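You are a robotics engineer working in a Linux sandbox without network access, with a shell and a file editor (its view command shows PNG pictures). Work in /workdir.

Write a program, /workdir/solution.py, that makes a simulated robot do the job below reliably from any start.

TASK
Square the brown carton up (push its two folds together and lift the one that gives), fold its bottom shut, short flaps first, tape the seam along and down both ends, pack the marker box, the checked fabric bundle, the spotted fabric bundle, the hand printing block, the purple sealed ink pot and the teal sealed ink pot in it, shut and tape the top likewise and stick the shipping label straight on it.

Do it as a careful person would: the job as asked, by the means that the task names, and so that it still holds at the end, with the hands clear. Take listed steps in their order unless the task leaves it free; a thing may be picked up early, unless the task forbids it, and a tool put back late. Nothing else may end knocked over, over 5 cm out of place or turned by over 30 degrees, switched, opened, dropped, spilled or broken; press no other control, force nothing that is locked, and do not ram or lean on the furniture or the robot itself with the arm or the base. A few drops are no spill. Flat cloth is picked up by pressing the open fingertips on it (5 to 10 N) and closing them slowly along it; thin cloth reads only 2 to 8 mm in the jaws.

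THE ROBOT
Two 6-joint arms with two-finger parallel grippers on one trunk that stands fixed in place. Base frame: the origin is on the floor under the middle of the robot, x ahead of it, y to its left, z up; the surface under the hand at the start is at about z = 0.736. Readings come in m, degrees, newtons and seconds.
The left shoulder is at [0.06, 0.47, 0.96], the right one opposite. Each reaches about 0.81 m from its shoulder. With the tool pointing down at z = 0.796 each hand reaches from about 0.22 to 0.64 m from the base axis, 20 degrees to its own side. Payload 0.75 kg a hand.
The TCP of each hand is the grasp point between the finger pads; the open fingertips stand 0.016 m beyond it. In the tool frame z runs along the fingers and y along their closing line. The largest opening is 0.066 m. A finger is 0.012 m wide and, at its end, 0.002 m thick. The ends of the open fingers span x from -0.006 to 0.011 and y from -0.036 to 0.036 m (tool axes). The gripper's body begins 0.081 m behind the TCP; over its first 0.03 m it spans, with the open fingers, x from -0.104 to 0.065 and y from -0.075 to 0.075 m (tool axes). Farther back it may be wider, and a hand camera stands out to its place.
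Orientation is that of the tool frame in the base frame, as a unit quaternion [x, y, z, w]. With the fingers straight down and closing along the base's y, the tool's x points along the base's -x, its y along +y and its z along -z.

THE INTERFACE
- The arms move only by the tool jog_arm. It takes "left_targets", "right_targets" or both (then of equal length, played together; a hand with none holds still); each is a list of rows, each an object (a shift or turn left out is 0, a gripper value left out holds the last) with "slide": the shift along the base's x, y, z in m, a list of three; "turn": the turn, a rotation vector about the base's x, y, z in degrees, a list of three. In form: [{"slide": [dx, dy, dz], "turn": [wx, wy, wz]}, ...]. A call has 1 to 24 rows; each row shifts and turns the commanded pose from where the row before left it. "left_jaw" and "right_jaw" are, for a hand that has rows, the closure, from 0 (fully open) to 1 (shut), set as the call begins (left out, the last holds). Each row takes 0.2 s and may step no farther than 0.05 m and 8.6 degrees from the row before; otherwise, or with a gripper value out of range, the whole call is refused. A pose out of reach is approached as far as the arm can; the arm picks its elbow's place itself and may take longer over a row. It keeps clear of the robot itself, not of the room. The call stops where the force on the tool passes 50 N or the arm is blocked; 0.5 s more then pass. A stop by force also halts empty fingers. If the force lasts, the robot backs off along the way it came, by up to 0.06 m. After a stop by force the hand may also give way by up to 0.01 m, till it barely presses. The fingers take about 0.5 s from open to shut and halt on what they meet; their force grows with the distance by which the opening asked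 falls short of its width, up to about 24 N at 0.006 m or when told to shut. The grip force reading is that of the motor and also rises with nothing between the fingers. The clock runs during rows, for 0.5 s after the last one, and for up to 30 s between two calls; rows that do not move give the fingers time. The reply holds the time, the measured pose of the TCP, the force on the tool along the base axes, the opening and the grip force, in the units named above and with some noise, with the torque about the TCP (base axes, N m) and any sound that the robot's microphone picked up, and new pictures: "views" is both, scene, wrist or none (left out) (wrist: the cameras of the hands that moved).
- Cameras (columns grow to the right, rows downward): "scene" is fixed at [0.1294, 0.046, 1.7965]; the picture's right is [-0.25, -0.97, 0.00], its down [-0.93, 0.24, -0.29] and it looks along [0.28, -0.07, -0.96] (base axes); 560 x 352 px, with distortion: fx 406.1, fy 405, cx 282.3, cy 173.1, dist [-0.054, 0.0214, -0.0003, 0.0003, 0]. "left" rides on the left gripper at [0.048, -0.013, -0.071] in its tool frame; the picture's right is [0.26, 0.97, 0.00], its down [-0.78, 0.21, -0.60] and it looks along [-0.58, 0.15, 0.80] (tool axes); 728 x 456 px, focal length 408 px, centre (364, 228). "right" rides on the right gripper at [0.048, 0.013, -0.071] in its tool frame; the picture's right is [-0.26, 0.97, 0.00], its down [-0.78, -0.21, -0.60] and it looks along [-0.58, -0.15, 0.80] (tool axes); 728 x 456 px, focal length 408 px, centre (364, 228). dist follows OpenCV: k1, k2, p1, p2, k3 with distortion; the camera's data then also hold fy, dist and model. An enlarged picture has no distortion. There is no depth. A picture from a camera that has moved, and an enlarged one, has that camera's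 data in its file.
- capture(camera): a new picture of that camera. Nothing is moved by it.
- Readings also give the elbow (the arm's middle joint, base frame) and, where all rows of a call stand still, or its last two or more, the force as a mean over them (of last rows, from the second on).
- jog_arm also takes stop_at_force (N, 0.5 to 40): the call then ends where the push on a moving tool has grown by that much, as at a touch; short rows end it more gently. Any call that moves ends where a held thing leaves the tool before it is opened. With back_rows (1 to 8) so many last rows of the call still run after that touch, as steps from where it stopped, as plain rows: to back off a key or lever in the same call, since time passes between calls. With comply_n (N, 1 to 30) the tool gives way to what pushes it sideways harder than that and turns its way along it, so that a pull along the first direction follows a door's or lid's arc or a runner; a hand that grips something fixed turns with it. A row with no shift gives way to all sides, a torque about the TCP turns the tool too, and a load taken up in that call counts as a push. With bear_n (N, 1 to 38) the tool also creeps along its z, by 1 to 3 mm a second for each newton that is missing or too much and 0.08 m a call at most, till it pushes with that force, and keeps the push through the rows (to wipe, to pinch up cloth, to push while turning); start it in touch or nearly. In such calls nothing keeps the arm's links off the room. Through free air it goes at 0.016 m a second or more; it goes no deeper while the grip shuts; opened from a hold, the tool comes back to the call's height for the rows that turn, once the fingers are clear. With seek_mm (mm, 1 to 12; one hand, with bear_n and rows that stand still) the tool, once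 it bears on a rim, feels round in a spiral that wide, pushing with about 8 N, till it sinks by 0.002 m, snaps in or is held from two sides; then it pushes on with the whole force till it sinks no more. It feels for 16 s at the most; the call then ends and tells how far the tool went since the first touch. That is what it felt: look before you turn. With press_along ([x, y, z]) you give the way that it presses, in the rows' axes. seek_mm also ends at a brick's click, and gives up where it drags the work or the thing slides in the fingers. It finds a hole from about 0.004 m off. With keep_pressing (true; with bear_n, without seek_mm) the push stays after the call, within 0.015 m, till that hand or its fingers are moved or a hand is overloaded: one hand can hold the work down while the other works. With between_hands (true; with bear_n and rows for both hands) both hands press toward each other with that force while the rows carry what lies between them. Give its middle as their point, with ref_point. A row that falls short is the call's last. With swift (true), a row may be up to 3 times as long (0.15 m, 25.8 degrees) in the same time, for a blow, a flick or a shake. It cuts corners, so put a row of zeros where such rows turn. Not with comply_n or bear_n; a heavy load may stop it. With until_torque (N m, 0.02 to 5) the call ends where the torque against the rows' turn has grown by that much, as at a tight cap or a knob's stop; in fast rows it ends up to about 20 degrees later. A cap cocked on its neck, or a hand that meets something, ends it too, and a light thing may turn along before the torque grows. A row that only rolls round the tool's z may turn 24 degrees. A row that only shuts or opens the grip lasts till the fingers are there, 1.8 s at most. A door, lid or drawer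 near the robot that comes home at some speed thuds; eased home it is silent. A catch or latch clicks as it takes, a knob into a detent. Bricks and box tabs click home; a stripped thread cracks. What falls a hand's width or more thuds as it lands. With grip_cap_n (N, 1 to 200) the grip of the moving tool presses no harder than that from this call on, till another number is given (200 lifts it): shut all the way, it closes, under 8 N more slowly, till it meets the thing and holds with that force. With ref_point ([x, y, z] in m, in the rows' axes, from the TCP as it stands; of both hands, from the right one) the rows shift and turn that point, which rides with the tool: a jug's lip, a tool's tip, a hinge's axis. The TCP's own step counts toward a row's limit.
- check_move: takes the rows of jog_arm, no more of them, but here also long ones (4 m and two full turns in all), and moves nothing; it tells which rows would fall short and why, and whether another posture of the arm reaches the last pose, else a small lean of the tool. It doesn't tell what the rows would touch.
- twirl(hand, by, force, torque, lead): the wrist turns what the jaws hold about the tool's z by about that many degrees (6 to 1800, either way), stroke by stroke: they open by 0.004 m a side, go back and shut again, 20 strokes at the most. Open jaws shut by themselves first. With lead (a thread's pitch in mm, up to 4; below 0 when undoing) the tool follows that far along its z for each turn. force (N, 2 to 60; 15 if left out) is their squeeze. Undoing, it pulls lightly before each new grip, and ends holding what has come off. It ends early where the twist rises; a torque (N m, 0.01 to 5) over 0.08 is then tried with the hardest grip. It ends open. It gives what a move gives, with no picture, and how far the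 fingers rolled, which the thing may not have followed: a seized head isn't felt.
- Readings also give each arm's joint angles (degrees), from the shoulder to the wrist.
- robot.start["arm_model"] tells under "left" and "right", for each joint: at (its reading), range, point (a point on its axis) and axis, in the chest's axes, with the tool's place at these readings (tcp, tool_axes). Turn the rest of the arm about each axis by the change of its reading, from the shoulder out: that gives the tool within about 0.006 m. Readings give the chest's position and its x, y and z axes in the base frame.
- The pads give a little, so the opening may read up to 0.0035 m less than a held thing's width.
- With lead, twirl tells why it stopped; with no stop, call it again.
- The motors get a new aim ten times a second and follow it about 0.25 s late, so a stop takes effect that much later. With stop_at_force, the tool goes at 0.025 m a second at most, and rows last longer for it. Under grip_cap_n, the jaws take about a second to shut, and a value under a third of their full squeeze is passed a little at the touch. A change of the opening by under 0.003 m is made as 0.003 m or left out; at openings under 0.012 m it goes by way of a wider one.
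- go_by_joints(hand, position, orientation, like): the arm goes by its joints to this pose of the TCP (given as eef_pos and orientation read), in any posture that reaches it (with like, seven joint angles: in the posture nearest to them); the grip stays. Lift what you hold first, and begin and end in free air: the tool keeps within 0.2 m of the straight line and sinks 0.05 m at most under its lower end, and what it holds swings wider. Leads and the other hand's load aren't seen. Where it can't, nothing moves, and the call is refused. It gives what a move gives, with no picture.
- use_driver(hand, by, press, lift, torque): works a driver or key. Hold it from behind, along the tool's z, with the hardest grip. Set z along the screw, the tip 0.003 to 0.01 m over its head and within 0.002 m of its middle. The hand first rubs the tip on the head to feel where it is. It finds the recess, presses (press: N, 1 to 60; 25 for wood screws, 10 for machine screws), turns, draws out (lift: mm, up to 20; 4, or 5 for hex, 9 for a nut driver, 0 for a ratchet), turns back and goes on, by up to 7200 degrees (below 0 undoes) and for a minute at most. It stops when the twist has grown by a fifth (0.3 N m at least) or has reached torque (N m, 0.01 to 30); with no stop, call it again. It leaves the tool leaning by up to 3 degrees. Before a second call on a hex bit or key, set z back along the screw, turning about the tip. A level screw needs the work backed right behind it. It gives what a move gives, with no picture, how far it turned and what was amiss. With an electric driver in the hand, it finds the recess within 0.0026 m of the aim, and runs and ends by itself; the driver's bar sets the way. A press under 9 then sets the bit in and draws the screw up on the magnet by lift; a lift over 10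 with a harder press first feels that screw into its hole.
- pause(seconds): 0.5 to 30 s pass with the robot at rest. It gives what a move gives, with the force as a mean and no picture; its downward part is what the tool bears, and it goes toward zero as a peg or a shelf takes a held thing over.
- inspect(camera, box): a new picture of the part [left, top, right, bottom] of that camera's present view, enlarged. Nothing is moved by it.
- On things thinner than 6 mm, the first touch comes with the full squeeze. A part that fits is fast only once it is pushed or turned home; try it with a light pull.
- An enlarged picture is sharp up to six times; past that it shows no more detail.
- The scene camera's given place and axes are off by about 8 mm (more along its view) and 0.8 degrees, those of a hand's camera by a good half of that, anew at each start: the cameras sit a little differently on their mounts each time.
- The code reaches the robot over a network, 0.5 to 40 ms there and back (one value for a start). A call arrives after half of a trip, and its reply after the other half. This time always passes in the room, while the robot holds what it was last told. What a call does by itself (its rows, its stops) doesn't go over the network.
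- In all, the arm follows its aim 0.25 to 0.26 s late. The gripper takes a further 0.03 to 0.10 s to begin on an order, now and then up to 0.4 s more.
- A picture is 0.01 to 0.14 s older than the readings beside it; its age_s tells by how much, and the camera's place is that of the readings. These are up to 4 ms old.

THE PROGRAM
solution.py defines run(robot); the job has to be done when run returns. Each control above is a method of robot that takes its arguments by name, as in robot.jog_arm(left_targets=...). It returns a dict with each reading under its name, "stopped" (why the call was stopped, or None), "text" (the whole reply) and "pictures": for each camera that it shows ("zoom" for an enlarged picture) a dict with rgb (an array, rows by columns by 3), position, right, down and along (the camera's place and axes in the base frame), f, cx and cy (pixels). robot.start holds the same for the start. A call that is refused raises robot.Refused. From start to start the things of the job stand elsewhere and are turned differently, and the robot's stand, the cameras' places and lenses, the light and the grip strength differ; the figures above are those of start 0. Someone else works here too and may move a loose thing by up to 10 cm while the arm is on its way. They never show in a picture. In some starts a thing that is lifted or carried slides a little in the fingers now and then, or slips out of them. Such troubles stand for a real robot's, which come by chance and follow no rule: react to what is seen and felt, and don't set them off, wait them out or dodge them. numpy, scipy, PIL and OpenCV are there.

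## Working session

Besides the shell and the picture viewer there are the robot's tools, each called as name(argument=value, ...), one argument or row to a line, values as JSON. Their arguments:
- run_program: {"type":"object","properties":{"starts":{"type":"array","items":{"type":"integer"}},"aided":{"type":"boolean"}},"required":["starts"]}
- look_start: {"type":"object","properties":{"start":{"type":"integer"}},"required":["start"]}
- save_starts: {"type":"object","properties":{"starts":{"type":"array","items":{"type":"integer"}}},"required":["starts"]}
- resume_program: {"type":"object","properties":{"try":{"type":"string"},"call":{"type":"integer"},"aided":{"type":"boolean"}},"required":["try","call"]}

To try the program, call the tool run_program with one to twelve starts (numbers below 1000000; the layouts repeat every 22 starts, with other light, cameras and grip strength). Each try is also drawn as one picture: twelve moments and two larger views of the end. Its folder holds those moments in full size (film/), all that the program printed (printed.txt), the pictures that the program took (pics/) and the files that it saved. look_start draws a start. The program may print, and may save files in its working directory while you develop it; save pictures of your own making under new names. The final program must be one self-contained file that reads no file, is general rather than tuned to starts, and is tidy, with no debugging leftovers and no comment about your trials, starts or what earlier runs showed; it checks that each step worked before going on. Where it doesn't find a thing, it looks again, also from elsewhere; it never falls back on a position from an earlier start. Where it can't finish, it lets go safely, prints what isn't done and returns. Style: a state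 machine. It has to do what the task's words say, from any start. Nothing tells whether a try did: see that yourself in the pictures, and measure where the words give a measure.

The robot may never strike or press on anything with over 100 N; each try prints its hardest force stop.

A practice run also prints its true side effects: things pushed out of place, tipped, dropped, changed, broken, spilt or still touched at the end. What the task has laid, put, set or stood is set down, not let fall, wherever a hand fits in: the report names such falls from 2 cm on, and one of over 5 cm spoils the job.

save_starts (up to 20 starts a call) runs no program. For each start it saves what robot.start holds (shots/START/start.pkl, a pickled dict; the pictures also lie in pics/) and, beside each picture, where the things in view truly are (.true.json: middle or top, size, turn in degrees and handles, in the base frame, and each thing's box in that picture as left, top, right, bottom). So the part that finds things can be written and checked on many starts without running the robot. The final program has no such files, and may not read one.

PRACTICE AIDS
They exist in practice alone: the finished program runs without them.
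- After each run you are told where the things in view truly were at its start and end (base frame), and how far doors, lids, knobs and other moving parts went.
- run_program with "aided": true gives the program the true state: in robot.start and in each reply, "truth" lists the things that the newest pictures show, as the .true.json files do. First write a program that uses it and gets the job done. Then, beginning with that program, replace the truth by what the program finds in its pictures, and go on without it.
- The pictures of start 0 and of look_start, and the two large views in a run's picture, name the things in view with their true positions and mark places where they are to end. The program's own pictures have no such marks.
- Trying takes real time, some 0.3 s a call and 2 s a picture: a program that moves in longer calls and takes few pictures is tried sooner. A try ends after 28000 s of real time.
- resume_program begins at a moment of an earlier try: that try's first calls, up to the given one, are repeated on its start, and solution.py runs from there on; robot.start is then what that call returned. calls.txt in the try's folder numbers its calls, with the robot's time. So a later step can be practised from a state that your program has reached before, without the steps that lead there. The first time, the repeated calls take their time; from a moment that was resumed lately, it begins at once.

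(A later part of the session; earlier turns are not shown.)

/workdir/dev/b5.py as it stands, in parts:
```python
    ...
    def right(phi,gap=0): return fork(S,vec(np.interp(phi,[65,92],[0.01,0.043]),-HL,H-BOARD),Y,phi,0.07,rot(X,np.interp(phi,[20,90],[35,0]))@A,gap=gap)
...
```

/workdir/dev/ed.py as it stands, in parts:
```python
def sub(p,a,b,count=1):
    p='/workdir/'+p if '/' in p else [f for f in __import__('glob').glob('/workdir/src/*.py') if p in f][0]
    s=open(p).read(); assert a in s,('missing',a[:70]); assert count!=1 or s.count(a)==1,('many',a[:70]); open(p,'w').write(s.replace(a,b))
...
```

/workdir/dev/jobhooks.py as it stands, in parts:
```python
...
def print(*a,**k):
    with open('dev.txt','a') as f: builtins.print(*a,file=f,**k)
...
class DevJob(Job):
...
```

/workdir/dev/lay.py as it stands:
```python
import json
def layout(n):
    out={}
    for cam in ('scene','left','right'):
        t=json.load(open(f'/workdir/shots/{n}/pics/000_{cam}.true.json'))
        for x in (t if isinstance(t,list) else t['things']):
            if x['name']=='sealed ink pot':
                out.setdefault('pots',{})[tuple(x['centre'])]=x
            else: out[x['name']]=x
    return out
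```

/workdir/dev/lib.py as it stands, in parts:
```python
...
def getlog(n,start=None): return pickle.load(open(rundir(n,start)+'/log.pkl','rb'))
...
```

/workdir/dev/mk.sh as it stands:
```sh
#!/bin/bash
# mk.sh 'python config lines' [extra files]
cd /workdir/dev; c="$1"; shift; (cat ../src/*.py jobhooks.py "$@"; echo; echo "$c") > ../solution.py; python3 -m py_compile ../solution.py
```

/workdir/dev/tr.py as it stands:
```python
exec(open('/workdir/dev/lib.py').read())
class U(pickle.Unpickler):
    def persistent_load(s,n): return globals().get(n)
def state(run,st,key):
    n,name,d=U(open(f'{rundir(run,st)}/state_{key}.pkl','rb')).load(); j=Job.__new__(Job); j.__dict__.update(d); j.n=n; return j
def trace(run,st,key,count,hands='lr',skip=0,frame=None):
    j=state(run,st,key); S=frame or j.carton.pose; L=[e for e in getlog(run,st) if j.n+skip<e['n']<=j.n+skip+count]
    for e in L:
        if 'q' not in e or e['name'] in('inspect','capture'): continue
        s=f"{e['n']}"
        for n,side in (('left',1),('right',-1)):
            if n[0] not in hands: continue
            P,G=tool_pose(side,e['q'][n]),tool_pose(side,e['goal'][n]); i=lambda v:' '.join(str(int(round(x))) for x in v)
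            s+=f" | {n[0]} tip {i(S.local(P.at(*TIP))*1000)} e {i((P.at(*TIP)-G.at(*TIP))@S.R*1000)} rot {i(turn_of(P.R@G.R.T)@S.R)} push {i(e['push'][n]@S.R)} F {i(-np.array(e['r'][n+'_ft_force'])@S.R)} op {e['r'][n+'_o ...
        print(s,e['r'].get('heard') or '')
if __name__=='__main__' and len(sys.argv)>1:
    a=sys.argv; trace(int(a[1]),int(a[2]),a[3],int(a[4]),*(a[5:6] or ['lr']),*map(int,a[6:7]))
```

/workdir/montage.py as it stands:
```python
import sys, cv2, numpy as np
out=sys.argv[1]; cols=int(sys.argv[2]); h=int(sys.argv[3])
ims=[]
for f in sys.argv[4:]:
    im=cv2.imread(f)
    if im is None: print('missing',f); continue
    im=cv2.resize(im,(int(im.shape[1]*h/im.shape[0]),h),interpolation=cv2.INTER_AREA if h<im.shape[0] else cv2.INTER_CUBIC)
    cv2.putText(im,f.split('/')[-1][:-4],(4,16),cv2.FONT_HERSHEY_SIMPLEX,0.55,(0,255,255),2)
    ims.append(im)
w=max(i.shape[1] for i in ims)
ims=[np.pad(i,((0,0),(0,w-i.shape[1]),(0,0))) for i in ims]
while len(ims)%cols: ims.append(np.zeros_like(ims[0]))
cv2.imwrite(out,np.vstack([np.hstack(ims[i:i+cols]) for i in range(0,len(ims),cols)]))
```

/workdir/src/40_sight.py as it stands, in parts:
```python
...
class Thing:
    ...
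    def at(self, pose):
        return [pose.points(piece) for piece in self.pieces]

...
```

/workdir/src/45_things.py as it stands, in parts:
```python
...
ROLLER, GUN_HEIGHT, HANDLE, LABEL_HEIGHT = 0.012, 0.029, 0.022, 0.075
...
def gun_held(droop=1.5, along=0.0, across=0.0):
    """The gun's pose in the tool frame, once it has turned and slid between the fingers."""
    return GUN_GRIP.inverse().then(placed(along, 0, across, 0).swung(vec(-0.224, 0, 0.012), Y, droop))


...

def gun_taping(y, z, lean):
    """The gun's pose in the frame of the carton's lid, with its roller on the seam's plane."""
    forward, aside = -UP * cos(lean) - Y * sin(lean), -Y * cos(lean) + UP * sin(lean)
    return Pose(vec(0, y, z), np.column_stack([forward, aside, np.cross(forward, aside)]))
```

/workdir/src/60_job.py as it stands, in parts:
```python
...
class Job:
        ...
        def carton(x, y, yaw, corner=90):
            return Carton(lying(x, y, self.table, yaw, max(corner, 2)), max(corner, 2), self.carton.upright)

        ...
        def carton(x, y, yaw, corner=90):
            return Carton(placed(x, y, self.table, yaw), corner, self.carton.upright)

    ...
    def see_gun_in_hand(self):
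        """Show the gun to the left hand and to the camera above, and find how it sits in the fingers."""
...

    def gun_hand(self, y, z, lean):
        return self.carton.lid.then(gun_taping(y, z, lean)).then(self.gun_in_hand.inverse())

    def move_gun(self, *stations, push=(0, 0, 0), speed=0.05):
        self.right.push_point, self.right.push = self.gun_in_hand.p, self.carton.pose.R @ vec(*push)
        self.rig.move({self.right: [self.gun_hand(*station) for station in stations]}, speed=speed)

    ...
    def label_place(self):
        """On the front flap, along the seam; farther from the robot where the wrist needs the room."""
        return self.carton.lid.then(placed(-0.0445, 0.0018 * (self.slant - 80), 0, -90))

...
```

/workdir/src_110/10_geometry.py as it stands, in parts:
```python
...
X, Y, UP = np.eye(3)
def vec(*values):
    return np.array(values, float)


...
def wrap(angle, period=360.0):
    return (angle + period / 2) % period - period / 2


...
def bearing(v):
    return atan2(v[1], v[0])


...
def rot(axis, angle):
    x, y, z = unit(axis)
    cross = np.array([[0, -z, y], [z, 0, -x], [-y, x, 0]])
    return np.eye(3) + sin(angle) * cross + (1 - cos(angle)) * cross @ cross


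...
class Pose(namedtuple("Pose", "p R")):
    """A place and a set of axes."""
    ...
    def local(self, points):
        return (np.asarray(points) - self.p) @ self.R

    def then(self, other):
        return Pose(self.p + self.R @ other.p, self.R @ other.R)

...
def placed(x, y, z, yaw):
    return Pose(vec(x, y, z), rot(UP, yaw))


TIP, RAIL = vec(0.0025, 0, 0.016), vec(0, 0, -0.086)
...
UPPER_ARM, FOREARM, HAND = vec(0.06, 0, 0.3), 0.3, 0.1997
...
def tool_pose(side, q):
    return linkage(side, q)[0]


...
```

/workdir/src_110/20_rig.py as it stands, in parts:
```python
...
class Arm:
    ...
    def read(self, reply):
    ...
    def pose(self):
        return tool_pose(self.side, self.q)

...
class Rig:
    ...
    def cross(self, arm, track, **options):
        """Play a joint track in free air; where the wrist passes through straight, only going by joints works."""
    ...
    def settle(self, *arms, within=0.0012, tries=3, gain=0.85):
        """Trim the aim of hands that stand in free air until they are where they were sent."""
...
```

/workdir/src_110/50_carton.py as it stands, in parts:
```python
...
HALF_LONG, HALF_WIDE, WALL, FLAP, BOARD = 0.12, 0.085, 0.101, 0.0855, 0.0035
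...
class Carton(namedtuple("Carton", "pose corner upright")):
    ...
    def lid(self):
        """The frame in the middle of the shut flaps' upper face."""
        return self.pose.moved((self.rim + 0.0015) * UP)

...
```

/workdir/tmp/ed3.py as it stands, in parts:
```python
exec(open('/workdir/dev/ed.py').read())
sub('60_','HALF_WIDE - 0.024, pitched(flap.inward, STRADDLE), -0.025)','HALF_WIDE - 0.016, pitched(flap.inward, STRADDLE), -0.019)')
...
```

```bash
cd /workdir && cat > tmp/e.py <<'E'
exec(open('/workdir/dev/cv.py').read())
i=lambda v:' '.join(str(int(round(x))) for x in v)
for spec in sys.argv[1:]:
    run,st,key=spec.split(','); run,st=int(run),int(st)
    j=state(run,st,key); print(spec)
    for e in getlog(run,st):
        if j.n<e['n']<=j.n+14 and e['r'].get('truth') and 'right_opening' in e['r']:
            g={t['name']:t for t in e['r']['truth']}.get('red tape gun')
            if not g: continue
            G=placed(*g['centre'][:2],j.right.table,g['yaw']).then(placed(0.1415,-0.0505,0,0)); P=tool_pose(-1,e['q']['right']); Q=tool_pose(-1,e['goal']['right'])
            if P.at(*TIP)[2]-j.table<0.035: print(e['n'],'tip',i(G.local(P.at(*TIP))*1000),'goal',i(G.local(Q.at(*TIP))*1000),'yaw',round(wrap(bearing(P.R[:,2])-g['yaw'])),'gun',np.round(g['centre'],3),g['yaw'],g['tilt'],'F',i(e['r']['right_ft_force']),e['r']['right_ft_torque'],e['r']['right_opening'],i(e['q']['right']),'wrist',i(j.carton.pose.local(P.at(0,0,-HAND))*1000))
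E
python3 tmp/e.py 114,18,take_gun 114,18,take_gun1 114,18,take_gun2 114,18,take_gun3 114,7,take_gun 114,7,take_gun1
```

```text
114,18,take_gun
203 tip -167 37 27 goal -166 36 27 yaw 1 gun [ 0.438 -0.38   0.763] -1.0 0 F -4 0 7 [0.04, 0.28, -0.07] 0.0449 20 22 148 25 -34 -6 wrist -360 -103 186
204 tip -166 36 9 goal -167 35 5 yaw 2 gun [ 0.439 -0.379  0.767] -1.0 6 F -11 -2 26 [0.3, 2.22, 0.12] 0.0449 20 27 147 22 -38 -2 wrist -360 -104 168
205 tip -167 36 9 goal -168 35 5 yaw 2 gun [ 0.44  -0.379  0.767] -1.0 6 F -10 -1 27 [0.16, 2.57, -0.02] 0.0218 20 27 147 22 -38 -2 wrist -360 -105 167
114,18,take_gun1
250 tip -164 38 28 goal -165 36 27 yaw 1 gun [ 0.44  -0.378  0.763] 2.0 0 F -4 -1 7 [0.01, 0.28, -0.09] 0.0451 18 22 147 19 -34 -4 wrist -362 -110 186
251 tip -165 36 10 goal -166 35 5 yaw 1 gun [ 0.441 -0.377  0.767] 2.0 6 F -11 -3 27 [0.19, 2.34, 0.14] 0.0451 18 27 147 17 -38 -2 wrist -363 -110 167
252 tip -166 35 11 goal -170 33 5 yaw 0 gun [ 0.444 -0.375  0.767] 3.0 6 F -10 -5 22 [0.37, 1.68, 0.58] 0.0218 18 27 146 17 -38 -3 wrist -361 -110 167
114,18,take_gun2
298 tip -165 37 27 goal -165 35 27 yaw 1 gun [ 0.443 -0.376  0.763] 6.0 0 F -5 1 6 [0.02, 0.29, -0.07] 0.0449 16 22 147 10 -33 -2 wrist -365 -122 186
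299 tip -164 40 7 goal -166 38 5 yaw -1 gun [ 0.444 -0.378  0.763] 8.0 0 F -8 -2 10 [0.15, -0.25, 0.11] 0.0449 15 28 146 9 -38 0 wrist -365 -123 165
300 tip -166 35 8 goal -169 35 5 yaw -3 gun [ 0.445 -0.373  0.763] 10.0 0 F -6 -1 8 [0.03, -0.35, -0.07] 0.0229 16 28 146 10 -39 -2 wrist -365 -122 164
114,18,take_gun3
765 tip -167 36 28 goal -166 36 27 yaw 1 gun [ 0.446 -0.374  0.763] 10.0 0 F -4 0 6 [-0.04, 0.29, -0.06] 0.0445 13 22 147 3 -32 -1 wrist -382 -133 187
766 tip -166 34 19 goal -167 35 5 yaw 0 gun [ 0.447 -0.373  0.763] 10.0 1 F -8 1 6 [-1.0, 0.08, -0.85] 0.0445 13 25 147 3 -36 -1 wrist -383 -132 175
767 tip -166 34 20 goal -166 34 19 yaw 0 gun [ 0.447 -0.373  0.763] 10.0 1 F -1 0 -2 [-0.05, 0.56, -0.06] 0.0445 13 25 147 4 -36 -2 wrist -383 -132 176
768 tip -165 34 20 goal -166 34 19 yaw 0 gun [ 0.447 -0.373  0.763] 10.0 0 F 1 1 -4 [-0.06, 0.65, -0.05] 0.0607 13 25 147 3 -36 -1 wrist -383 -132 176
114,7,take_gun
208 tip -172 33 26 goal -169 34 27 yaw 1 gun [ 0.454 -0.364  0.767] 1.0 0 F -5 -1 7 [0.04, 0.3, -0.09] 0.0451 21 22 145 25 -31 -7 wrist -349 -105 187
209 tip -170 34 9 goal -167 33 5 yaw 1 gun [ 0.452 -0.364  0.771] 1.0 6 F -11 -2 25 [0.26, 2.09, 0.11] 0.0451 21 26 145 22 -35 -4 wrist -349 -104 168
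210 tip -171 33 9 goal -168 33 5 yaw 1 gun [ 0.453 -0.363  0.771] 1.0 6 F -11 -4 20 [0.42, 1.68, 0.49] 0.0219 21 26 145 23 -35 -4 wrist -349 -104 168
114,7,take_gun1
624 tip -170 34 26 goal -169 34 27 yaw 1 gun [ 0.458 -0.363  0.767] 0.0 0 F -4 -1 6 [0.08, 0.31, -0.04] 0.0451 22 22 144 29 -30 -10 wrist -345 -123 187
625 tip -168 36 9 goal -168 34 5 yaw 1 gun [ 0.457 -0.363  0.771] 0.0 6 F -14 -5 27 [0.24, 2.22, 0.37] 0.0451 21 27 143 25 -34 -6 wrist -346 -123 168
626 tip -168 33 10 goal -171 30 5 yaw 0 gun [ 0.46  -0.359  0.771] 1.0 6 F -6 -4 24 [0.37, 2.97, 0.41] 0.0219 22 27 143 26 -34 -6 wrist -343 -124 168
```

```bash
cd /workdir && cat > tmp/a.py <<'E'
exec(open('/workdir/dev/cv.py').read())
for st in (3,13,7):
  j=state(114,st,'press_label'); print(st,j.slant,j.label_place.p,j.label_place.yaw)
  for e in getlog(114,st):
    if j.n-1<e['n']<=j.n+9 and 'right_targets' in e['kw']:
        P=tool_pose(-1,e['q']['right']); print(e['n'],len(e['kw']['right_targets']),e['q']['right'].round(),P.at(*TIP).round(3),P.at(0,0,-HAND).round(3))
        if 'out of reach' in e['r']['text']: print([l for l in e['r']['text'].split('\n') if 'out of reach' in l])
print([t for e in getlog(114,18)[:60] for t in e['r'].get('truth') or [] if 'feeder' in t['name']][0])
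E
python3 tmp/a.py; grep -n "def hand_points" -A22 src/*.py; grep -n "def clearance" -A10 src/*.py; grep -n "^RAIL\|RAIL =\|, RAIL" src/10*
```

```text
3 80 [ 0.3802 -0.0711  0.8469] -37.91877017418528
779 14 [  70.   32.  128.   34.  -61. -101.] [ 0.329 -0.044  0.858] [ 0.167 -0.178  0.902]
783 2 [  70.   31.  128.   33.  -60. -101.] [ 0.33  -0.043  0.86 ] [ 0.168 -0.178  0.905]
784 9 [  72.   30.  132.   35.  -63. -101.] [ 0.313 -0.052  0.861] [ 0.15  -0.187  0.905]
["right hand out of reach, approached as far as the arm can: row 7 (row 7: the arm would meet the robot's body; short by 0.004 m and 0.0 degrees)"]
13 80 [ 0.4142 -0.0671  0.8485] -40.21848564969907
746 14 [  64.   32.  126.   28.  -58. -100.] [ 0.363 -0.047  0.858] [ 0.199 -0.181  0.904]
750 2 [  65.   32.  126.   29.  -58. -101.] [ 0.362 -0.047  0.86 ] [ 0.198 -0.179  0.905]
751 9 [  68.   30.  132.   32.  -62. -100.] [ 0.333 -0.062  0.861] [ 0.169 -0.195  0.905]
752 8 [  66.    2.  138.   39.  -43. -115.] [ 0.328 -0.095  0.981] [ 0.165 -0.228  1.028]
753 6 [ 41.  -8. 130.  25. -12. -82.] [ 0.426 -0.174  1.028] [ 0.263 -0.291  1.107]
755 18 [-15. -32. 112.   0. 100. -15.] [ 0.237 -0.518  1.083] [ 0.239 -0.518  1.299]
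7 80 [ 0.3807 -0.0707  0.8437] -39.468929989946346
735 14 [  69.   31.  130.   32.  -62. -100.] [ 0.329 -0.051  0.856] [ 0.167 -0.187  0.9  ]
739 2 [  70.   31.  130.   33.  -62. -101.] [ 0.329 -0.05   0.858] [ 0.166 -0.185  0.903]
740 9 [ 74.  29. 135.  36. -65. -99.] [ 0.301 -0.065  0.858] [ 0.139 -0.201  0.903]
741 8 [  73.    0.  142.   44.  -48. -116.] [ 0.295 -0.101  0.979] [ 0.134 -0.237  1.023]
742 6 [ 44. -10. 133.  29. -12. -82.] [ 0.406 -0.168  1.024] [ 0.246 -0.289  1.104]
744 17 [-14. -32. 112.   0. 100. -15.] [ 0.239 -0.516  1.083] [ 0.239 -0.516  1.299]
{'name': 'label feeder', 'centre': [0.416, -0.531, 0.771], 'size': [0.12, 0.118, 0.075], 'yaw': -95.0, 'tilt': 0, 'foot_top_z': [0.734, 0.809]}
src/10_geometry.py:137:def hand_points(opening):
src/10_geometry.py-138-    """Points all over a hand's surface, in its tool frame."""
src/10_geometry.py-139-    points = []
src/10_geometry.py-140-    for side, back in itertools.product((1, -1), np.linspace(0, 0.09, 10)):
src/10_geometry.py-141-        wide, thick = np.interp(back, [0, 0.065], [0.006, 0.027]), np.interp(back, [0, 0.06], [0.002, 0.027])
src/10_geometry.py-142-        points += [(TIP[0] + x, side * (opening / 2 + y), back) for x in (-wide, 0, wide) for y in (0, thick)]
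src/10_geometry.py-143-    points += itertools.product((-0.018, 0.018), np.linspace(-0.075, 0.075, 11), (0.09, 0.114))
src/10_geometry.py-144-    for x, back in ((0.04, 0.086), (0.064, 0.086), (0.064, 0.108), (-0.05, 0.11), (-0.078, 0.11), (-0.106, 0.112), (-0.115, 0.133)):
src/10_geometry.py-145-        points += [(x, y, back) for y in (-0.024, 0, 0.024)]
src/10_geometry.py-146-    return np.array(points) * vec(1, 1, -1) + TIP * UP
src/10_geometry.py-147-
src/10_geometry.py-148-
src/10_geometry.py-149-def clearance(points, pieces):
src/10_geometry.py-150-    """About how far the points keep from the nearest of some convex pieces that stand on the table."""
src/10_geometry.py-151-    extents = points @ WAYS.T
src/10_geometry.py-152-    return float(min((extents - (piece @ WAYS.T).max(0)).max(1).min() for piece in pieces))
src/10_geometry.py-153-
src/10_geometry.py-154-
src/10_geometry.py-155-# -------------------------------------------------------------- kinematics
src/10_geometry.py-156-# Joint vectors leave out the fixed third joint. `side` is 1 for the left arm and -1 for the right.
src/10_geometry.py-157-
src/10_geometry.py-158-JOINT_RANGE = np.array([[-175, 175], [-104, 70], [2, 178], [-175, 175], [-105, 126], [-175, 175]], float)
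src/10_geometry.py-159-UPPER_ARM, FOREARM, HAND = vec(0.06, 0, 0.3), 0.3, 0.1997
src/10_geometry.py:149:def clearance(points, pieces):
src/10_geometry.py-150-    """About how far the points keep from the nearest of some convex pieces that stand on the table."""
src/10_geometry.py-151-    extents = points @ WAYS.T
src/10_geometry.py-152-    return float(min((extents - (piece @ WAYS.T).max(0)).max(1).min() for piece in pieces))
src/10_geometry.py-153-
src/10_geometry.py-154-
src/10_geometry.py-155-# -------------------------------------------------------------- kinematics
src/10_geometry.py-156-# Joint vectors leave out the fixed third joint. `side` is 1 for the left arm and -1 for the right.
src/10_geometry.py-157-
src/10_geometry.py-158-JOINT_RANGE = np.array([[-175, 175], [-104, 70], [2, 178], [-175, 175], [-105, 126], [-175, 175]], float)
src/10_geometry.py-159-UPPER_ARM, FOREARM, HAND = vec(0.06, 0, 0.3), 0.3, 0.1997
127:TIP, RAIL = vec(0.0025, 0, 0.016), vec(0, 0, -0.086)
```

```bash
cd /workdir && cat dev/dryall.py; cat dev/dry.py | head -90
```

```text
exec(open('/workdir/dev/dry.py').read())
class D2(Dry):
    def see_carton(s,*a,**k):
        if sys._getframe(1).f_code.co_name=='crease_walls': s.carton=s.carton.sheared(88)
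    def grip_good(s,g):
        Job.grip_good(s,g); s.g0=g
    def withdraw(s,*a):
        if sys._getframe(1).f_code.co_name=='draw_good_near':
            g=s.goods[0]; g.pose=s.left.goal.then(s.g0.inverse().then(g.pose))
        Job.withdraw(s,*a)
import re
for n in range(20):
    j=D2(n); state=j.take_stock; k=0
    while state and k<90:
        name=state.__name__; k+=1
        try: state=state()
        except Trouble as e: print(n,name,'TROUBLE',e); state=None
        r=j.report(name)
        if any(int(x)<38 for x in re.findall(r'q2 (\d+)',r)) or any(int(x)<3 for x in re.findall(r'rng (-?\d+)',r)) or any(int(x)>9 for x in re.findall(r'jump (\d+)',r)) or name in sys.argv[2:] and str(n) in sys.argv[1].split(','): print(n,r)
    if j.stages: print(n,'LEFT',j.stages[0])
    if k>=90: print(n,'LOOP',name)
print('done')
exec(open('/workdir/dev/lib.py').read());exec(open('/workdir/dev/lay.py').read())
def lab(*a): pass
class DryRig(Rig):
    def __init__(s):
        s.left,s.right=s.arms=Arm('left',1),Arm('right',-1); s.trace=[]; s.reply={}; s.sounds=Counter(); s.time=0
        for a in s.arms: a.read_q=PARKED.copy(); a.reading=a.pose; a.rest(); a.opening=WIDE
    def play(s,tracks,jaws=None,**o):
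        for a,op in (jaws or {}).items(): a.opening=op
        n=len(next(iter(tracks.values()))); s.time+=0.2*n+0.5
        for i in range(n):
            for a,t in tracks.items():
                jump=np.abs(t[i]-a.goal_q).max(); a.goal_q=a.read_q=np.array(t[i]); s.trace.append((a.side,a.goal_q,jump,s.left.goal_q,s.right.goal_q,a.opening))
    def go_by_joints(s,a,q): a.goal_q=a.read_q=np.array(q); s.time+=2
    def heard(s,x): return True
    def look(s,a): pass
    def overlook(s,*a): pass
class Dry(Job):
    def __init__(s,n,edge=0.27,gun=None):
        global Rig
        keep=Rig; Rig=lambda r:DryRig(); Job.__init__(s,None); Rig=keep
        l=s.l=layout(n); c=l['brown carton']; s.table=s.left.table=s.right.table=c['foot_top_z'][0]; yaw=c['yaw']+90
        m=np.array(c['centre'])-heading(yaw+90)*HALF_WIDE; s.carton=Carton(lying(*m[:2],s.table,yaw,2),2,False); G=pickle.load(open("/workdir/tmp/guns.pkl","rb"))[n]; s.edge=placed(*G["edge"]); s.gunp=gun or placed(*(G["gun"] or (0.68,-0.32,0.76,6)))
    def find(s,thing,arm,height=0.0):
        if thing.pose: return
        if thing is s.gun: thing.pose=s.gunp or placed(0.604,-0.381,s.table+height,4); return
        t=s.l.get(thing.name) or sorted(s.l['pots'].values(),key=lambda x:x['centre'][0])[-('teal' in thing.name)]
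        thing.pose=placed(*t['centre'][:2],s.table+height,wrap(t['yaw']+90*('marker' not in thing.name),thing.period))
    def confirm(s,*a): pass
    def confirm_carton(s,*a): pass
    def check_label(s): s.end_stage()
    def check_tape(s): s.end_stage(); return s.take_label if s.carton.upright else s.turn_straight
    def see_label_in_hand(s): return label_grip(s.slant)
    def see_lying_carton(s,middle,corner=90): s.carton=Carton(lying(*middle[:2],s.table,0,corner),corner,s.carton.upright)
    def see_carton(s,*a,**k): pass
    def see_flat_carton(s): pass
    def squeeze(s,st,*a,**k):
        Job.squeeze(s,st,*a); c=(st[-1]+(2,))[2]; return math.sqrt(0.24**2+0.17**2+2*0.24*0.17*cos(c))
    def feel_table(s,p): pass
    def check_pinch(s,a): pass
    def check_gun(s): pass
    def check_good(s): pass
    def see_gun_in_hand(s): s.rig.swing({s.right: posture(-1, s.gun_hand(-0.17, 0.025, 0).moved(0.03 * s.carton.pose.R[:, 0]))})
    def lay_tape(s,n,a,b,*t): s.move_gun(a,b)
    def see_which_way_up(s):
        s.carton=s.carton._replace(upright=True); s.see_lying_carton(vec(0.3435,-0.05,0)); return s.stand_up
    def report(s,name):
        o=f'{name:14s} t={s.rig.time:.0f}'
        for side in (1,-1):
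            T=[t for t in s.rig.trace if t[0]==side]
            if T:
                Q=np.array([t[1] for t in T]); W=np.array([linkage(side,q)[2][3] for q in Q]); m=min((Q-JOINT_RANGE[:,0]).min(),(JOINT_RANGE[:,1]-Q).min()); low=W[W[:,0]<0.2]
                o+=f" | {'LR'[side<0]} q2 {Q[:,2].min():.0f} q4 {Q[np.abs(Q[:,4]).argmin(),4]:.0f} rng {m:.0f} jump {max(t[2] for t in T):.0f}"+(f" wrist {low[low[:,2].argmin()].round(2)}" if len(low) and low[:,2].min()<0.98 else '')
        s.rig.trace=[]; return o
def dry(n,show=None,**k):
    j=Dry(n,**k); state=j.take_stock
    while state:
        name=state.__name__
        try: state=state()
        except Trouble as e: print(n,name,'TROUBLE',e); state=None
        r=j.report(name)
        if show is None or name in show: print(n,r)
    return j
```

```bash
cd /workdir && cp -r src src_114 && cat dev/ed.py && cat > tmp/e1.py <<'E'
exec(open('/workdir/dev/ed.py').read())
sub('45_','''def gun_taping(y, z, lean):
    """The gun's pose in the frame of the carton's lid, with its roller on the seam's plane."""''','''def gun_taping(y, z, lean, skew=0.0):
    """The gun's pose in the frame of the carton's lid, with its roller on the seam's plane."""''')
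sub('45_','''    return Pose(vec(0, y, z), np.column_stack([forward, aside, np.cross(forward, aside)]))''','''    return Pose(vec(0, y, z), rot(UP, skew) @ np.column_stack([forward, aside, np.cross(forward, aside)]))''')
sub('60_','''    def gun_hand(self, y, z, lean):
        return self.carton.lid.then(gun_taping(y, z, lean))''','''    def gun_hand(self, *station):
        return self.carton.lid.then(gun_taping(*station))''')
E
python3 tmp/e1.py; cat > dev/x_skew.py <<'E'
def sweep(self):
    rig,right=self.rig,self.right
    self.see_gun_in_hand()
    wall = -HALF_LONG - BOARD - ROLLER
    z=-0.09; sk=-10*DIR
    self.move_gun((wall - 0.016, 0, -5,sk),(wall - 0.012, z, -5,sk)); rig.settle(right,within=0.002,gain=0.7)
    out=''; stuck=False
    for k in range(21):
        b=rig.sounds['rip']
        self.move_gun((wall,z,-5,sk),push=5*Y,speed=0.03)
        G=right.pose.then(self.gun_in_hand); ax=wrap(bearing(G.R[:,2])-self.carton.pose.yaw,180)
        r=rig.sounds['rip']>b; stuck|=r
        out+=f" {ax:.1f}{'R' if r else ''}"+(f"@{self.carton.lid.local(G.p)[2]*1000:.0f}" if r else '')
        sk+=DIR
        if stuck: z+=0.007
        if z>-0.005: break
    print(out,round(self.carton.lid.local(G.p)[2]*1000)); builtins.print(out)
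DevJob.sweep=sweep
E
grep "tape_near_end " runs/114_start{18,13,7}/dev.txt; dev/mk.sh "DIR=1; RESUME=[('114_start%d'%s,'tape_near_end','sweep') for s in (18,13,7)]" x_skew.py
```

```text
def sub(p,a,b,count=1):
    p='/workdir/'+p if '/' in p else [f for f in __import__('glob').glob('/workdir/src/*.py') if p in f][0]
    s=open(p).read(); assert a in s,('missing',a[:70]); assert count!=1 or s.count(a)==1,('many',a[:70]); open(p,'w').write(s.replace(a,b))
def span(p,a,b,new):
    p='/workdir/'+p if '/' in p else [f for f in __import__('glob').glob('/workdir/src/*.py') if p in f][0]
    s=open(p).read(); i=s.index(a); j=s.index(b,i) if b else len(s); open(p,'w').write(s[:i]+new+s[j:])
runs/114_start18/dev.txt:== 207 tape_near_end t=315 k=0.74
runs/114_start13/dev.txt:== 209 tape_near_end t=308 k=0.65
runs/114_start7/dev.txt:== 212 tape_near_end t=312 k=0.69
```

resume_program(
  try="114_start18",
  call=207,
)

```text
start 18: the program ran to its end; ended at 347 s after 30 calls; force stops 0; side effects: kit carton back bottom is still touched; kit carton front bottom is still touched; kit gun is still touched; picture: runs/115_start18/film.png
truly, at the start (base frame, m): brown carton middle [0.445, 0.008, 0.736], turned -95.0 degrees; marker box middle [0.64, 0.216, 0.744], turned -99.0 degrees; brown carton inside top [0.401, 0.012, 0.822], turned -95.0 degrees; checked fabric bundle middle [0.392, 0.304, 0.75], turned -90.0 degrees; spotted fabric bundle middle [0.536, 0.291, 0.75], turned -90.0 degrees; hand printing block middle [0.537, 0.191, 0.755], turned -87.0 degrees; sealed ink pot middle [0.358, 0.207, 0.754], turned -75.0 degrees; sealed ink pot middle [0.448, 0.199, 0.754], turned -75.0 degrees; shipping label middle [0.39, -0.529, 0.809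], turned -95.0 degrees; brown carton back bottom flap middle [0.336, -0.152, 0.745], turned to 0.0 degrees (shut 90.0, open 0.0); brown carton front bottom flap middle [0.352, 0.017, 0.736], turned to 0.0 degrees (shut 90.0, open 0.0); brown carton left bottom flap middle [0.359, 0.052, 0.742], turned to 0.0 degrees (shut 90.0, open 0.0); brown carton back wall middle [0.429, -0.161, 0.745], turned to 178.0 degrees (shut 90.0, open 0.0); brown carton left wall middle [0.448, 0.043, 0.742], turned to 2.0 degrees (shut 90.0, open 0.0); brown carton back top flap middle [0.523, -0.169, 0.745], turned to 0.0 degrees (shut 90.0, open 0.0); brown carton front top flap middle [0.539, 0.0, 0.736], turned to 0.0 degrees (shut 90.0, open 0.0)
truly, at the end (base frame, m): brown carton middle [0.356, -0.118, 0.87], turned -39.0 degrees; marker box middle [0.64, 0.216, 0.744], turned -99.0 degrees; brown carton inside top [0.41, -0.05, 0.915], turned -39.0 degrees; checked fabric bundle middle [0.392, 0.304, 0.75], turned -90.0 degrees; spotted fabric bundle middle [0.536, 0.291, 0.75], turned -90.0 degrees; hand printing block middle [0.537, 0.191, 0.755], turned -87.0 degrees; sealed ink pot middle [0.358, 0.207, 0.754], turned -75.0 degrees; sealed ink pot middle [0.448, 0.199, 0.754], turned -75.0 degrees; shipping label middle [0.39, -0.529, 0.809], turned -95.0 degrees; brown carton left bottom flap middle [0.351, -0.004, 0.917], turned to 90.0 degrees (shut 90.0, open 0.0); red tape gun middle [0.573, -0.157, 0.97], turned 125.0 degrees; brown carton back bottom flap middle [0.443, -0.021, 0.921], turned to 90.3 degrees (shut 90.0, open 0.0); brown carton front bottom flap middle [0.383, -0.084, 0.921], turned to 90.3 degrees (shut 90.0, open 0.0); brown carton left wall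 middle [0.318, 0.024, 0.87], turned to 87.7 degrees (shut 90.0, open 0.0); brown carton back wall middle [0.47, 0.013, 0.87], turned to 92.3 degrees (shut 90.0, open 0.0); brown carton right bottom flap middle [0.475, -0.101, 0.917], turned to 90.0 degrees (shut 90.0, open 0.0)
truly, parts that move: brown carton back bottom flap turns from 90 (shut) to 0 (open) degrees: 0 at the start, -8.7 to 90.3 on the way, 90.3 at the end; brown carton front bottom flap turns from 90 (shut) to 0 (open) degrees: 0 at the start, -2.7 to 90.3 on the way, 90.3 at the end; brown carton left bottom flap turns from 90 (shut) to 0 (open) degrees: 0 at the start, 0 to 91.4 on the way, 90 at the end; brown carton back wall turns from 90 (shut) to 0 (open) degrees: 178 at the start, 45 to 178 on the way, 92.3 at the end; brown carton left wall turns from 90 (shut) to 0 (open) degrees: 2 at the start, 2 to 135 on the way, 87.7 at the end; brown carton back top flap turns from 90 (shut) to 0 (open) degrees: 0 at the start, -0.8 to 0.9 on the way, 0.7 at the end; brown carton front top flap turns from 90 (shut) to 0 (open) degrees: 0 at the start, 0 to 1.4 on the way, 0.1 at the end; brown carton left top flap turns from 90 (shut) to 0 (open) degrees: 0 at the start, -1.3 to 0.2 on the way, -1.2 at the end
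 -10.0 -9.0 -8.2 -7.2 -6.1 -5.1 -4.2 -3.4 -2.4 -1.5 -0.4 0.5 1.5 2.4 3.2 4.5 5.5 6.5 7.4 8.3 9.2
```

resume_program(
  try="114_start13",
  call=209,
)

```text
start 13: the program ran to its end; ended at 341 s after 32 calls; force stops 0; side effects: kit carton back bottom is still touched; kit carton front bottom is still touched; kit gun is still touched; picture: runs/116_start13/film.png
truly, at the start (base frame, m): brown carton middle [0.461, 0.088, 0.744], turned -82.0 degrees; marker box middle [0.685, 0.385, 0.752], turned -125.0 degrees; brown carton inside top [0.417, 0.082, 0.831], turned -82.0 degrees; checked fabric bundle middle [0.4, 0.452, 0.758], turned -44.0 degrees; spotted fabric bundle middle [0.533, 0.433, 0.758], turned -87.0 degrees; hand printing block middle [0.588, 0.298, 0.764], turned -86.0 degrees; sealed ink pot middle [0.398, 0.33, 0.763], turned -79.0 degrees; sealed ink pot middle [0.473, 0.328, 0.763], turned -64.0 degrees; shipping label middle [0.616, -0.44, 0.817], turned -111.0 degrees; brown carton back bottom flap middle [0.393, -0.094, 0.754], turned to 0.0 degrees (shut 90.0, open 0.0); brown carton front bottom flap middle [0.369, 0.074, 0.744], turned to 0.0 degrees (shut 90.0, open 0.0); brown carton left bottom flap middle [0.367, 0.11, 0.751], turned to 0.0 degrees (shut 90.0, open 0.0); brown carton left wall middle [0.456, 0.123, 0.751], turned to 2.0 degrees (shut 90.0, open 0.0); brown carton back wall middle [0.486, -0.08, 0.754], turned to 178.0 degrees (shut 90.0, open 0.0); brown carton left top flap middle [0.545, 0.136, 0.751], turned to 0.0 degrees (shut 90.0, open 0.0); brown carton front top flap middle [0.554, 0.102, 0.744], turned to 0.0 degrees (shut 90.0, open 0.0)
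truly, at the end (base frame, m): brown carton middle [0.382, -0.147, 0.879], turned -45.0 degrees; marker box middle [0.685, 0.385, 0.752], turned -125.0 degrees; brown carton inside top [0.443, -0.085, 0.923], turned -45.0 degrees; checked fabric bundle middle [0.4, 0.452, 0.758], turned -44.0 degrees; spotted fabric bundle middle [0.533, 0.433, 0.758], turned -87.0 degrees; hand printing block middle [0.588, 0.298, 0.764], turned -86.0 degrees; sealed ink pot middle [0.398, 0.33, 0.763], turned -79.0 degrees; sealed ink pot middle [0.473, 0.328, 0.763], turned -64.0 degrees; shipping label middle [0.616, -0.44, 0.817], turned -111.0 degrees; brown carton left bottom flap middle [0.388, -0.031, 0.925], turned to 90.0 degrees (shut 90.0, open 0.0); red tape gun middle [0.59, -0.211, 0.98], turned 160.0 degrees; brown carton back bottom flap middle [0.476, -0.057, 0.929], turned to 90.3 degrees (shut 90.0, open 0.0); brown carton front bottom flap middle [0.412, -0.116, 0.929], turned to 90.3 degrees (shut 90.0, open 0.0); brown carton back wall middle [0.507, -0.026, 0.879], turned to 91.3 degrees (shut 90.0, open 0.0); brown carton right bottom flap middle [0.5, -0.141, 0.925], turned to 90.0 degrees (shut 90.0, open 0.0); brown carton right wall middle [0.53, -0.172, 0.879], turned to 88.7 degrees (shut 90.0, open 0.0)
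truly, parts that move: brown carton back bottom flap turns from 90 (shut) to 0 (open) degrees: 0 at the start, -9.5 to 90.3 on the way, 90.3 at the end; brown carton front bottom flap turns from 90 (shut) to 0 (open) degrees: 0 at the start, -2.3 to 90.3 on the way, 90.3 at the end; brown carton left bottom flap turns from 90 (shut) to 0 (open) degrees: 0 at the start, 0 to 95.8 on the way, 90 at the end; brown carton left wall turns from 90 (shut) to 0 (open) degrees: 2 at the start, 2 to 135 on the way, 88.7 at the end; brown carton back wall turns from 90 (shut) to 0 (open) degrees: 178 at the start, 45 to 178 on the way, 91.3 at the end; brown carton left top flap turns from 90 (shut) to 0 (open) degrees: 0 at the start, -2.4 to 0.2 on the way, -1.4 at the end; brown carton front top flap turns from 90 (shut) to 0 (open) degrees: 0 at the start, 0 to 2.4 on the way, 2.3 at the end; brown carton back top flap turns from 90 (shut) to 0 (open) degrees: 0 at the start, -0.7 to 2.1 on the way, -0.3 at the end
 -10.1 -8.9 -8.2 -7.1 -6.1 -5.1 -4.2 -3.0 -2.0 -1.3 -0.7 0.6 1.8 2.5 3.5 4.6 5.6 6.8 7.4 8.7 9.7
```

resume_program(
  try="114_start7",
  call=212,
)

```text
start 7: the program ran to its end; ended at 344 s after 32 calls; force stops 0; side effects: kit carton back bottom is still touched; kit carton front bottom is still touched; kit gun is still touched; picture: runs/117_start7/film.png
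truly, at the start (base frame, m): brown carton middle [0.445, 0.024, 0.74], turned -93.0 degrees; marker box middle [0.631, 0.24, 0.748], turned -97.0 degrees; brown carton inside top [0.4, 0.026, 0.826], turned -93.0 degrees; checked fabric bundle middle [0.379, 0.318, 0.754], turned -88.0 degrees; spotted fabric bundle middle [0.524, 0.31, 0.754], turned -88.0 degrees; hand printing block middle [0.529, 0.21, 0.759], turned -85.0 degrees; sealed ink pot middle [0.349, 0.219, 0.758], turned -73.0 degrees; sealed ink pot middle [0.439, 0.215, 0.758], turned -73.0 degrees; shipping label middle [0.413, -0.515, 0.813], turned -93.0 degrees; brown carton back bottom flap middle [0.342, -0.141, 0.75], turned to 0.0 degrees (shut 90.0, open 0.0); brown carton back wall middle [0.436, -0.146, 0.75], turned to 178.0 degrees (shut 90.0, open 0.0); brown carton front bottom flap middle [0.351, 0.029, 0.74], turned to 0.0 degrees (shut 90.0, open 0.0); brown carton left bottom flap middle [0.357, 0.064, 0.747], turned to 0.0 degrees (shut 90.0, open 0.0); brown carton left wall middle [0.446, 0.059, 0.747], turned to 2.0 degrees (shut 90.0, open 0.0); brown carton back top flap middle [0.53, -0.15, 0.75], turned to 0.0 degrees (shut 90.0, open 0.0); brown carton front top flap middle [0.538, 0.019, 0.74], turned to 0.0 degrees (shut 90.0, open 0.0)
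truly, at the end (base frame, m): brown carton middle [0.365, -0.119, 0.874], turned -39.0 degrees; marker box middle [0.631, 0.24, 0.748], turned -97.0 degrees; brown carton inside top [0.419, -0.051, 0.919], turned -39.0 degrees; checked fabric bundle middle [0.379, 0.318, 0.754], turned -88.0 degrees; spotted fabric bundle middle [0.524, 0.31, 0.754], turned -88.0 degrees; hand printing block middle [0.529, 0.21, 0.759], turned -85.0 degrees; sealed ink pot middle [0.349, 0.219, 0.758], turned -73.0 degrees; sealed ink pot middle [0.439, 0.215, 0.758], turned -73.0 degrees; shipping label middle [0.413, -0.515, 0.813], turned -93.0 degrees; brown carton left bottom flap middle [0.358, -0.002, 0.921], turned to 90.0 degrees (shut 90.0, open 0.0); red tape gun middle [0.581, -0.159, 0.973], turned 175.0 degrees; brown carton back bottom flap middle [0.447, -0.017, 0.925], turned to 90.3 degrees (shut 90.0, open 0.0); brown carton front bottom flap middle [0.392, -0.085, 0.925], turned to 90.3 degrees (shut 90.0, open 0.0); brown carton left wall middle [0.325, 0.026, 0.874], turned to 89.8 degrees (shut 90.0, open 0.0); brown carton back wall middle [0.474, 0.016, 0.874], turned to 90.2 degrees (shut 90.0, open 0.0); brown carton right bottom flap middle [0.481, -0.101, 0.921], turned to 90.0 degrees (shut 90.0, open 0.0)
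truly, parts that move: brown carton back bottom flap turns from 90 (shut) to 0 (open) degrees: 0 at the start, -10.7 to 90.3 on the way, 90.3 at the end; brown carton back wall turns from 90 (shut) to 0 (open) degrees: 178 at the start, 45 to 178 on the way, 90.2 at the end; brown carton front bottom flap turns from 90 (shut) to 0 (open) degrees: 0 at the start, -2.3 to 90.3 on the way, 90.3 at the end; brown carton left bottom flap turns from 90 (shut) to 0 (open) degrees: 0 at the start, -0.1 to 93.1 on the way, 90 at the end; brown carton left wall turns from 90 (shut) to 0 (open) degrees: 2 at the start, 2 to 135 on the way, 89.8 at the end; brown carton back top flap turns from 90 (shut) to 0 (open) degrees: 0 at the start, -1 to 1.2 on the way, -0.2 at the end; brown carton front top flap turns from 90 (shut) to 0 (open) degrees: 0 at the start, 0 to 5.5 on the way, 5 at the end; brown carton left top flap turns from 90 (shut) to 0 (open) degrees: 0 at the start, -1.3 to 0.2 on the way, -1.2 at the end
 -10.0 -8.8 -7.6 -6.9 -6.1 -4.8 -3.9 -2.9 -1.9 -0.9 0.1 0.8 1.7 2.5 3.6 4.6 5.8 6.7 7.5 8.7 9.4
```

```bash
cd /workdir && ls runs/117_start7/film; python3 - <<'E'
exec(open('/workdir/dev/cv.py').read())
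i=lambda v:' '.join(str(int(round(x))) for x in v)
for run,st in ((115,18),(117,7)):
  j=state(114,st,'tape_near_end')
  for e in getlog(run,st)[8::4]:
    G=tool_pose(-1,e['q']['right']).then(gun_held()); print(e['n'],i(j.carton.lid.local(G.p)*1000),e['r']['right_opening'],e['r'].get('heard'))
E
python3 montage.py tmp/m.png 2 560 $(ls runs/117_start7/film/*.png | tail -2)
```

```text
00_0s.png
01_22s.png
02_49s.png
03_71s.png
04_92s.png
05_115s.png
06_136s.png
07_174s.png
08_208s.png
09_246s.png
10_308s.png
11_344s.png
216 16 -130 -90 0.0229 None
220 17 -122 -85 0.0231 None
224 18 -120 -85 0.0231 None
228 18 -119 -85 0.0231 None
232 19 -119 -83 0.0231 None
236 18 -118 -83 0.0231 None
221 16 -149 -93 0.0218 None
225 18 -134 -89 0.0223 None
229 17 -131 -88 0.0223 None
233 17 -129 -88 0.0223 None
237 17 -128 -88 0.0223 None
241 17 -128 -87 0.0223 None
```

View /workdir/tmp/m.png

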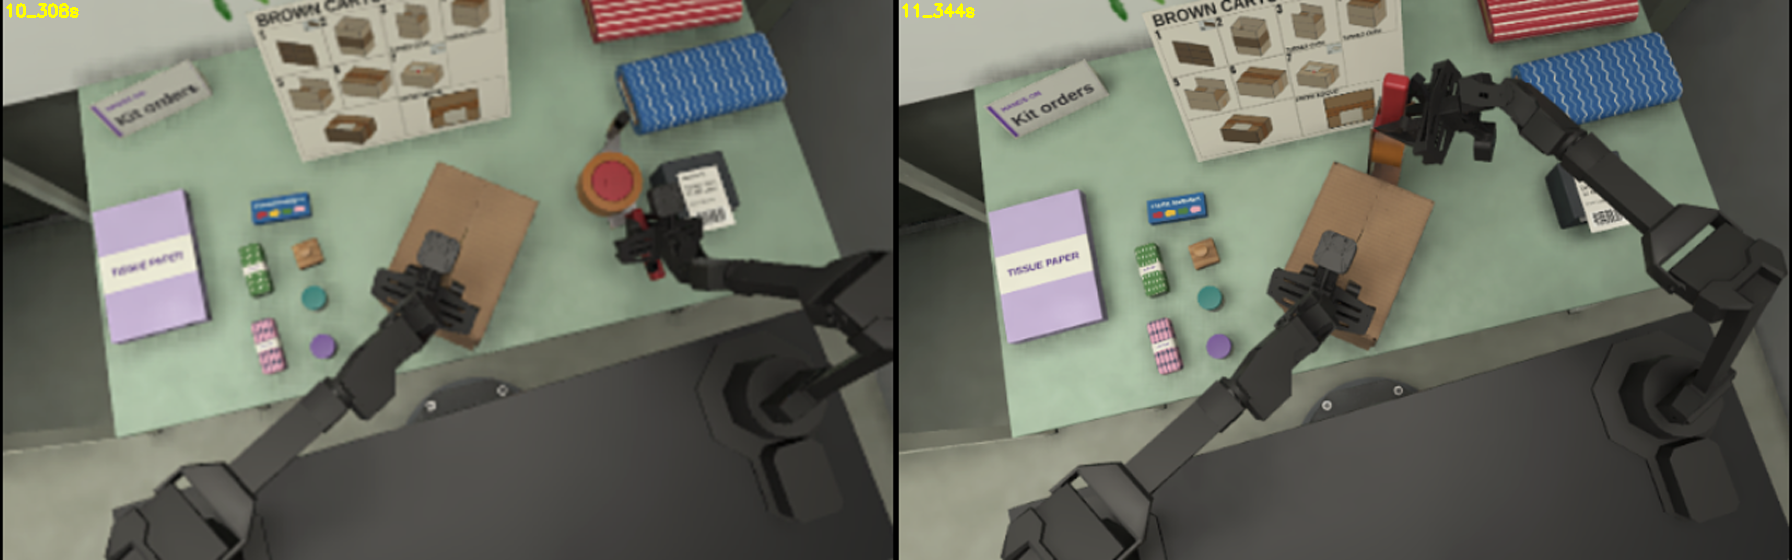

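```bash
cd /workdir && cat > dev/x_skew.py <<'E'
def sweep(self):
    rig,right=self.rig,self.right
    self.see_gun_in_hand()
    wall = -HALF_LONG - BOARD - ROLLER
    self.move_gun((wall - 0.016, 0, -5,-10))
    for z,DIR in ((-0.040,1),(-0.011,-1)):
        sk=-10*DIR; out=''
        self.move_gun((wall - 0.016, z, -5,sk)); rig.settle(right,within=0.002,gain=0.7)
        for k in range(14):
            b=rig.sounds['rip']
            self.move_gun((wall,z,-5,sk),push=5*Y,speed=0.03)
            G=right.pose.then(self.gun_in_hand); ax=wrap(bearing(G.R[:,2])-self.carton.pose.yaw,180)
            r=rig.sounds['rip']>b
            out+=f" {ax:.1f}{'R' if r else ''}"+(f"@{(self.carton.lid.local(G.p)*1000).round()}" if r or k%6==0 else '')
            sk+=DIR*1.5
        self.move_gun((wall - 0.016, z, -5,sk))
        builtins.print(out)
DevJob.sweep=sweep
E
dev/mk.sh "DIR=1; RESUME=[('114_start%d'%s,'tape_near_end','sweep') for s in (18,13,7)]" x_skew.py
```

```text
(no output)
```

resume_program(
  try="114_start18",
  call=207,
)

```text
start 18: the program ran to its end; ended at 358 s after 45 calls; force stops 0; side effects: kit carton back bottom is still touched; kit carton front bottom is still touched; kit gun is still touched; picture: runs/118_start18/film.png
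truly, at the start (base frame, m): brown carton middle [0.445, 0.008, 0.736], turned -95.0 degrees; marker box middle [0.64, 0.216, 0.744], turned -99.0 degrees; brown carton inside top [0.401, 0.012, 0.822], turned -95.0 degrees; checked fabric bundle middle [0.392, 0.304, 0.75], turned -90.0 degrees; spotted fabric bundle middle [0.536, 0.291, 0.75], turned -90.0 degrees; hand printing block middle [0.537, 0.191, 0.755], turned -87.0 degrees; sealed ink pot middle [0.358, 0.207, 0.754], turned -75.0 degrees; sealed ink pot middle [0.448, 0.199, 0.754], turned -75.0 degrees; shipping label middle [0.39, -0.529, 0.809], turned -95.0 degrees; brown carton back bottom flap middle [0.336, -0.152, 0.745], turned to 0.0 degrees (shut 90.0, open 0.0); brown carton front bottom flap middle [0.352, 0.017, 0.736], turned to 0.0 degrees (shut 90.0, open 0.0); brown carton left bottom flap middle [0.359, 0.052, 0.742], turned to 0.0 degrees (shut 90.0, open 0.0); brown carton back wall middle [0.429, -0.161, 0.745], turned to 178.0 degrees (shut 90.0, open 0.0); brown carton left wall middle [0.448, 0.043, 0.742], turned to 2.0 degrees (shut 90.0, open 0.0); brown carton back top flap middle [0.523, -0.169, 0.745], turned to 0.0 degrees (shut 90.0, open 0.0); brown carton front top flap middle [0.539, 0.0, 0.736], turned to 0.0 degrees (shut 90.0, open 0.0)
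truly, at the end (base frame, m): brown carton middle [0.356, -0.118, 0.87], turned -39.0 degrees; marker box middle [0.64, 0.216, 0.744], turned -99.0 degrees; brown carton inside top [0.41, -0.051, 0.915], turned -39.0 degrees; checked fabric bundle middle [0.392, 0.304, 0.75], turned -90.0 degrees; spotted fabric bundle middle [0.536, 0.291, 0.75], turned -90.0 degrees; hand printing block middle [0.537, 0.191, 0.755], turned -87.0 degrees; sealed ink pot middle [0.358, 0.207, 0.754], turned -75.0 degrees; sealed ink pot middle [0.448, 0.199, 0.754], turned -75.0 degrees; shipping label middle [0.39, -0.529, 0.809], turned -95.0 degrees; brown carton left bottom flap middle [0.351, -0.004, 0.917], turned to 90.0 degrees (shut 90.0, open 0.0); red tape gun middle [0.577, -0.193, 1.042], turned 74.0 degrees; brown carton back bottom flap middle [0.443, -0.021, 0.921], turned to 90.3 degrees (shut 90.0, open 0.0); brown carton front bottom flap middle [0.383, -0.084, 0.921], turned to 90.3 degrees (shut 90.0, open 0.0); brown carton left wall middle [0.318, 0.024, 0.87], turned to 87.7 degrees (shut 90.0, open 0.0); brown carton back wall middle [0.47, 0.013, 0.87], turned to 92.3 degrees (shut 90.0, open 0.0); brown carton right bottom flap middle [0.475, -0.101, 0.917], turned to 90.0 degrees (shut 90.0, open 0.0)
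truly, parts that move: brown carton back bottom flap turns from 90 (shut) to 0 (open) degrees: 0 at the start, 0 to 90.3 on the way, 90.3 at the end; brown carton front bottom flap turns from 90 (shut) to 0 (open) degrees: 0 at the start, 0 to 90.3 on the way, 90.3 at the end; brown carton left bottom flap turns from 90 (shut) to 0 (open) degrees: 0 at the start, 0 to 90 on the way, 90 at the end; brown carton back wall turns from 90 (shut) to 0 (open) degrees: 178 at the start, 92.3 to 178 on the way, 92.3 at the end; brown carton left wall turns from 90 (shut) to 0 (open) degrees: 2 at the start, 2 to 87.7 on the way, 87.7 at the end; brown carton back top flap turns from 90 (shut) to 0 (open) degrees: 0 at the start, 0 to 0 on the way, 0 at the end; brown carton front top flap turns from 90 (shut) to 0 (open) degrees: 0 at the start, 0 to 0 on the way, 0 at the end; brown carton right bottom flap turns from 90 (shut) to 0 (open) degrees: 90 at the start, 90 to 90 on the way, 90 at the end
 -9.9R@[  -1. -126.  -43.] -8.6 -6.9 -5.6 -4.1 -2.7 -1.1@[  -1. -120.  -37.] 0.3 1.5 2.8 4.6 5.7 7.6@[  -1. -123.  -37.] 9.0
 9.7@[  -1. -129.  -15.] 8.5 6.8 5.4 3.9 2.2 1.0@[   1. -124.  -15.] -0.8 -1.6 -3.0 -4.8 -6.3 -7.8@[   1. -123.  -15.] -9.0
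```

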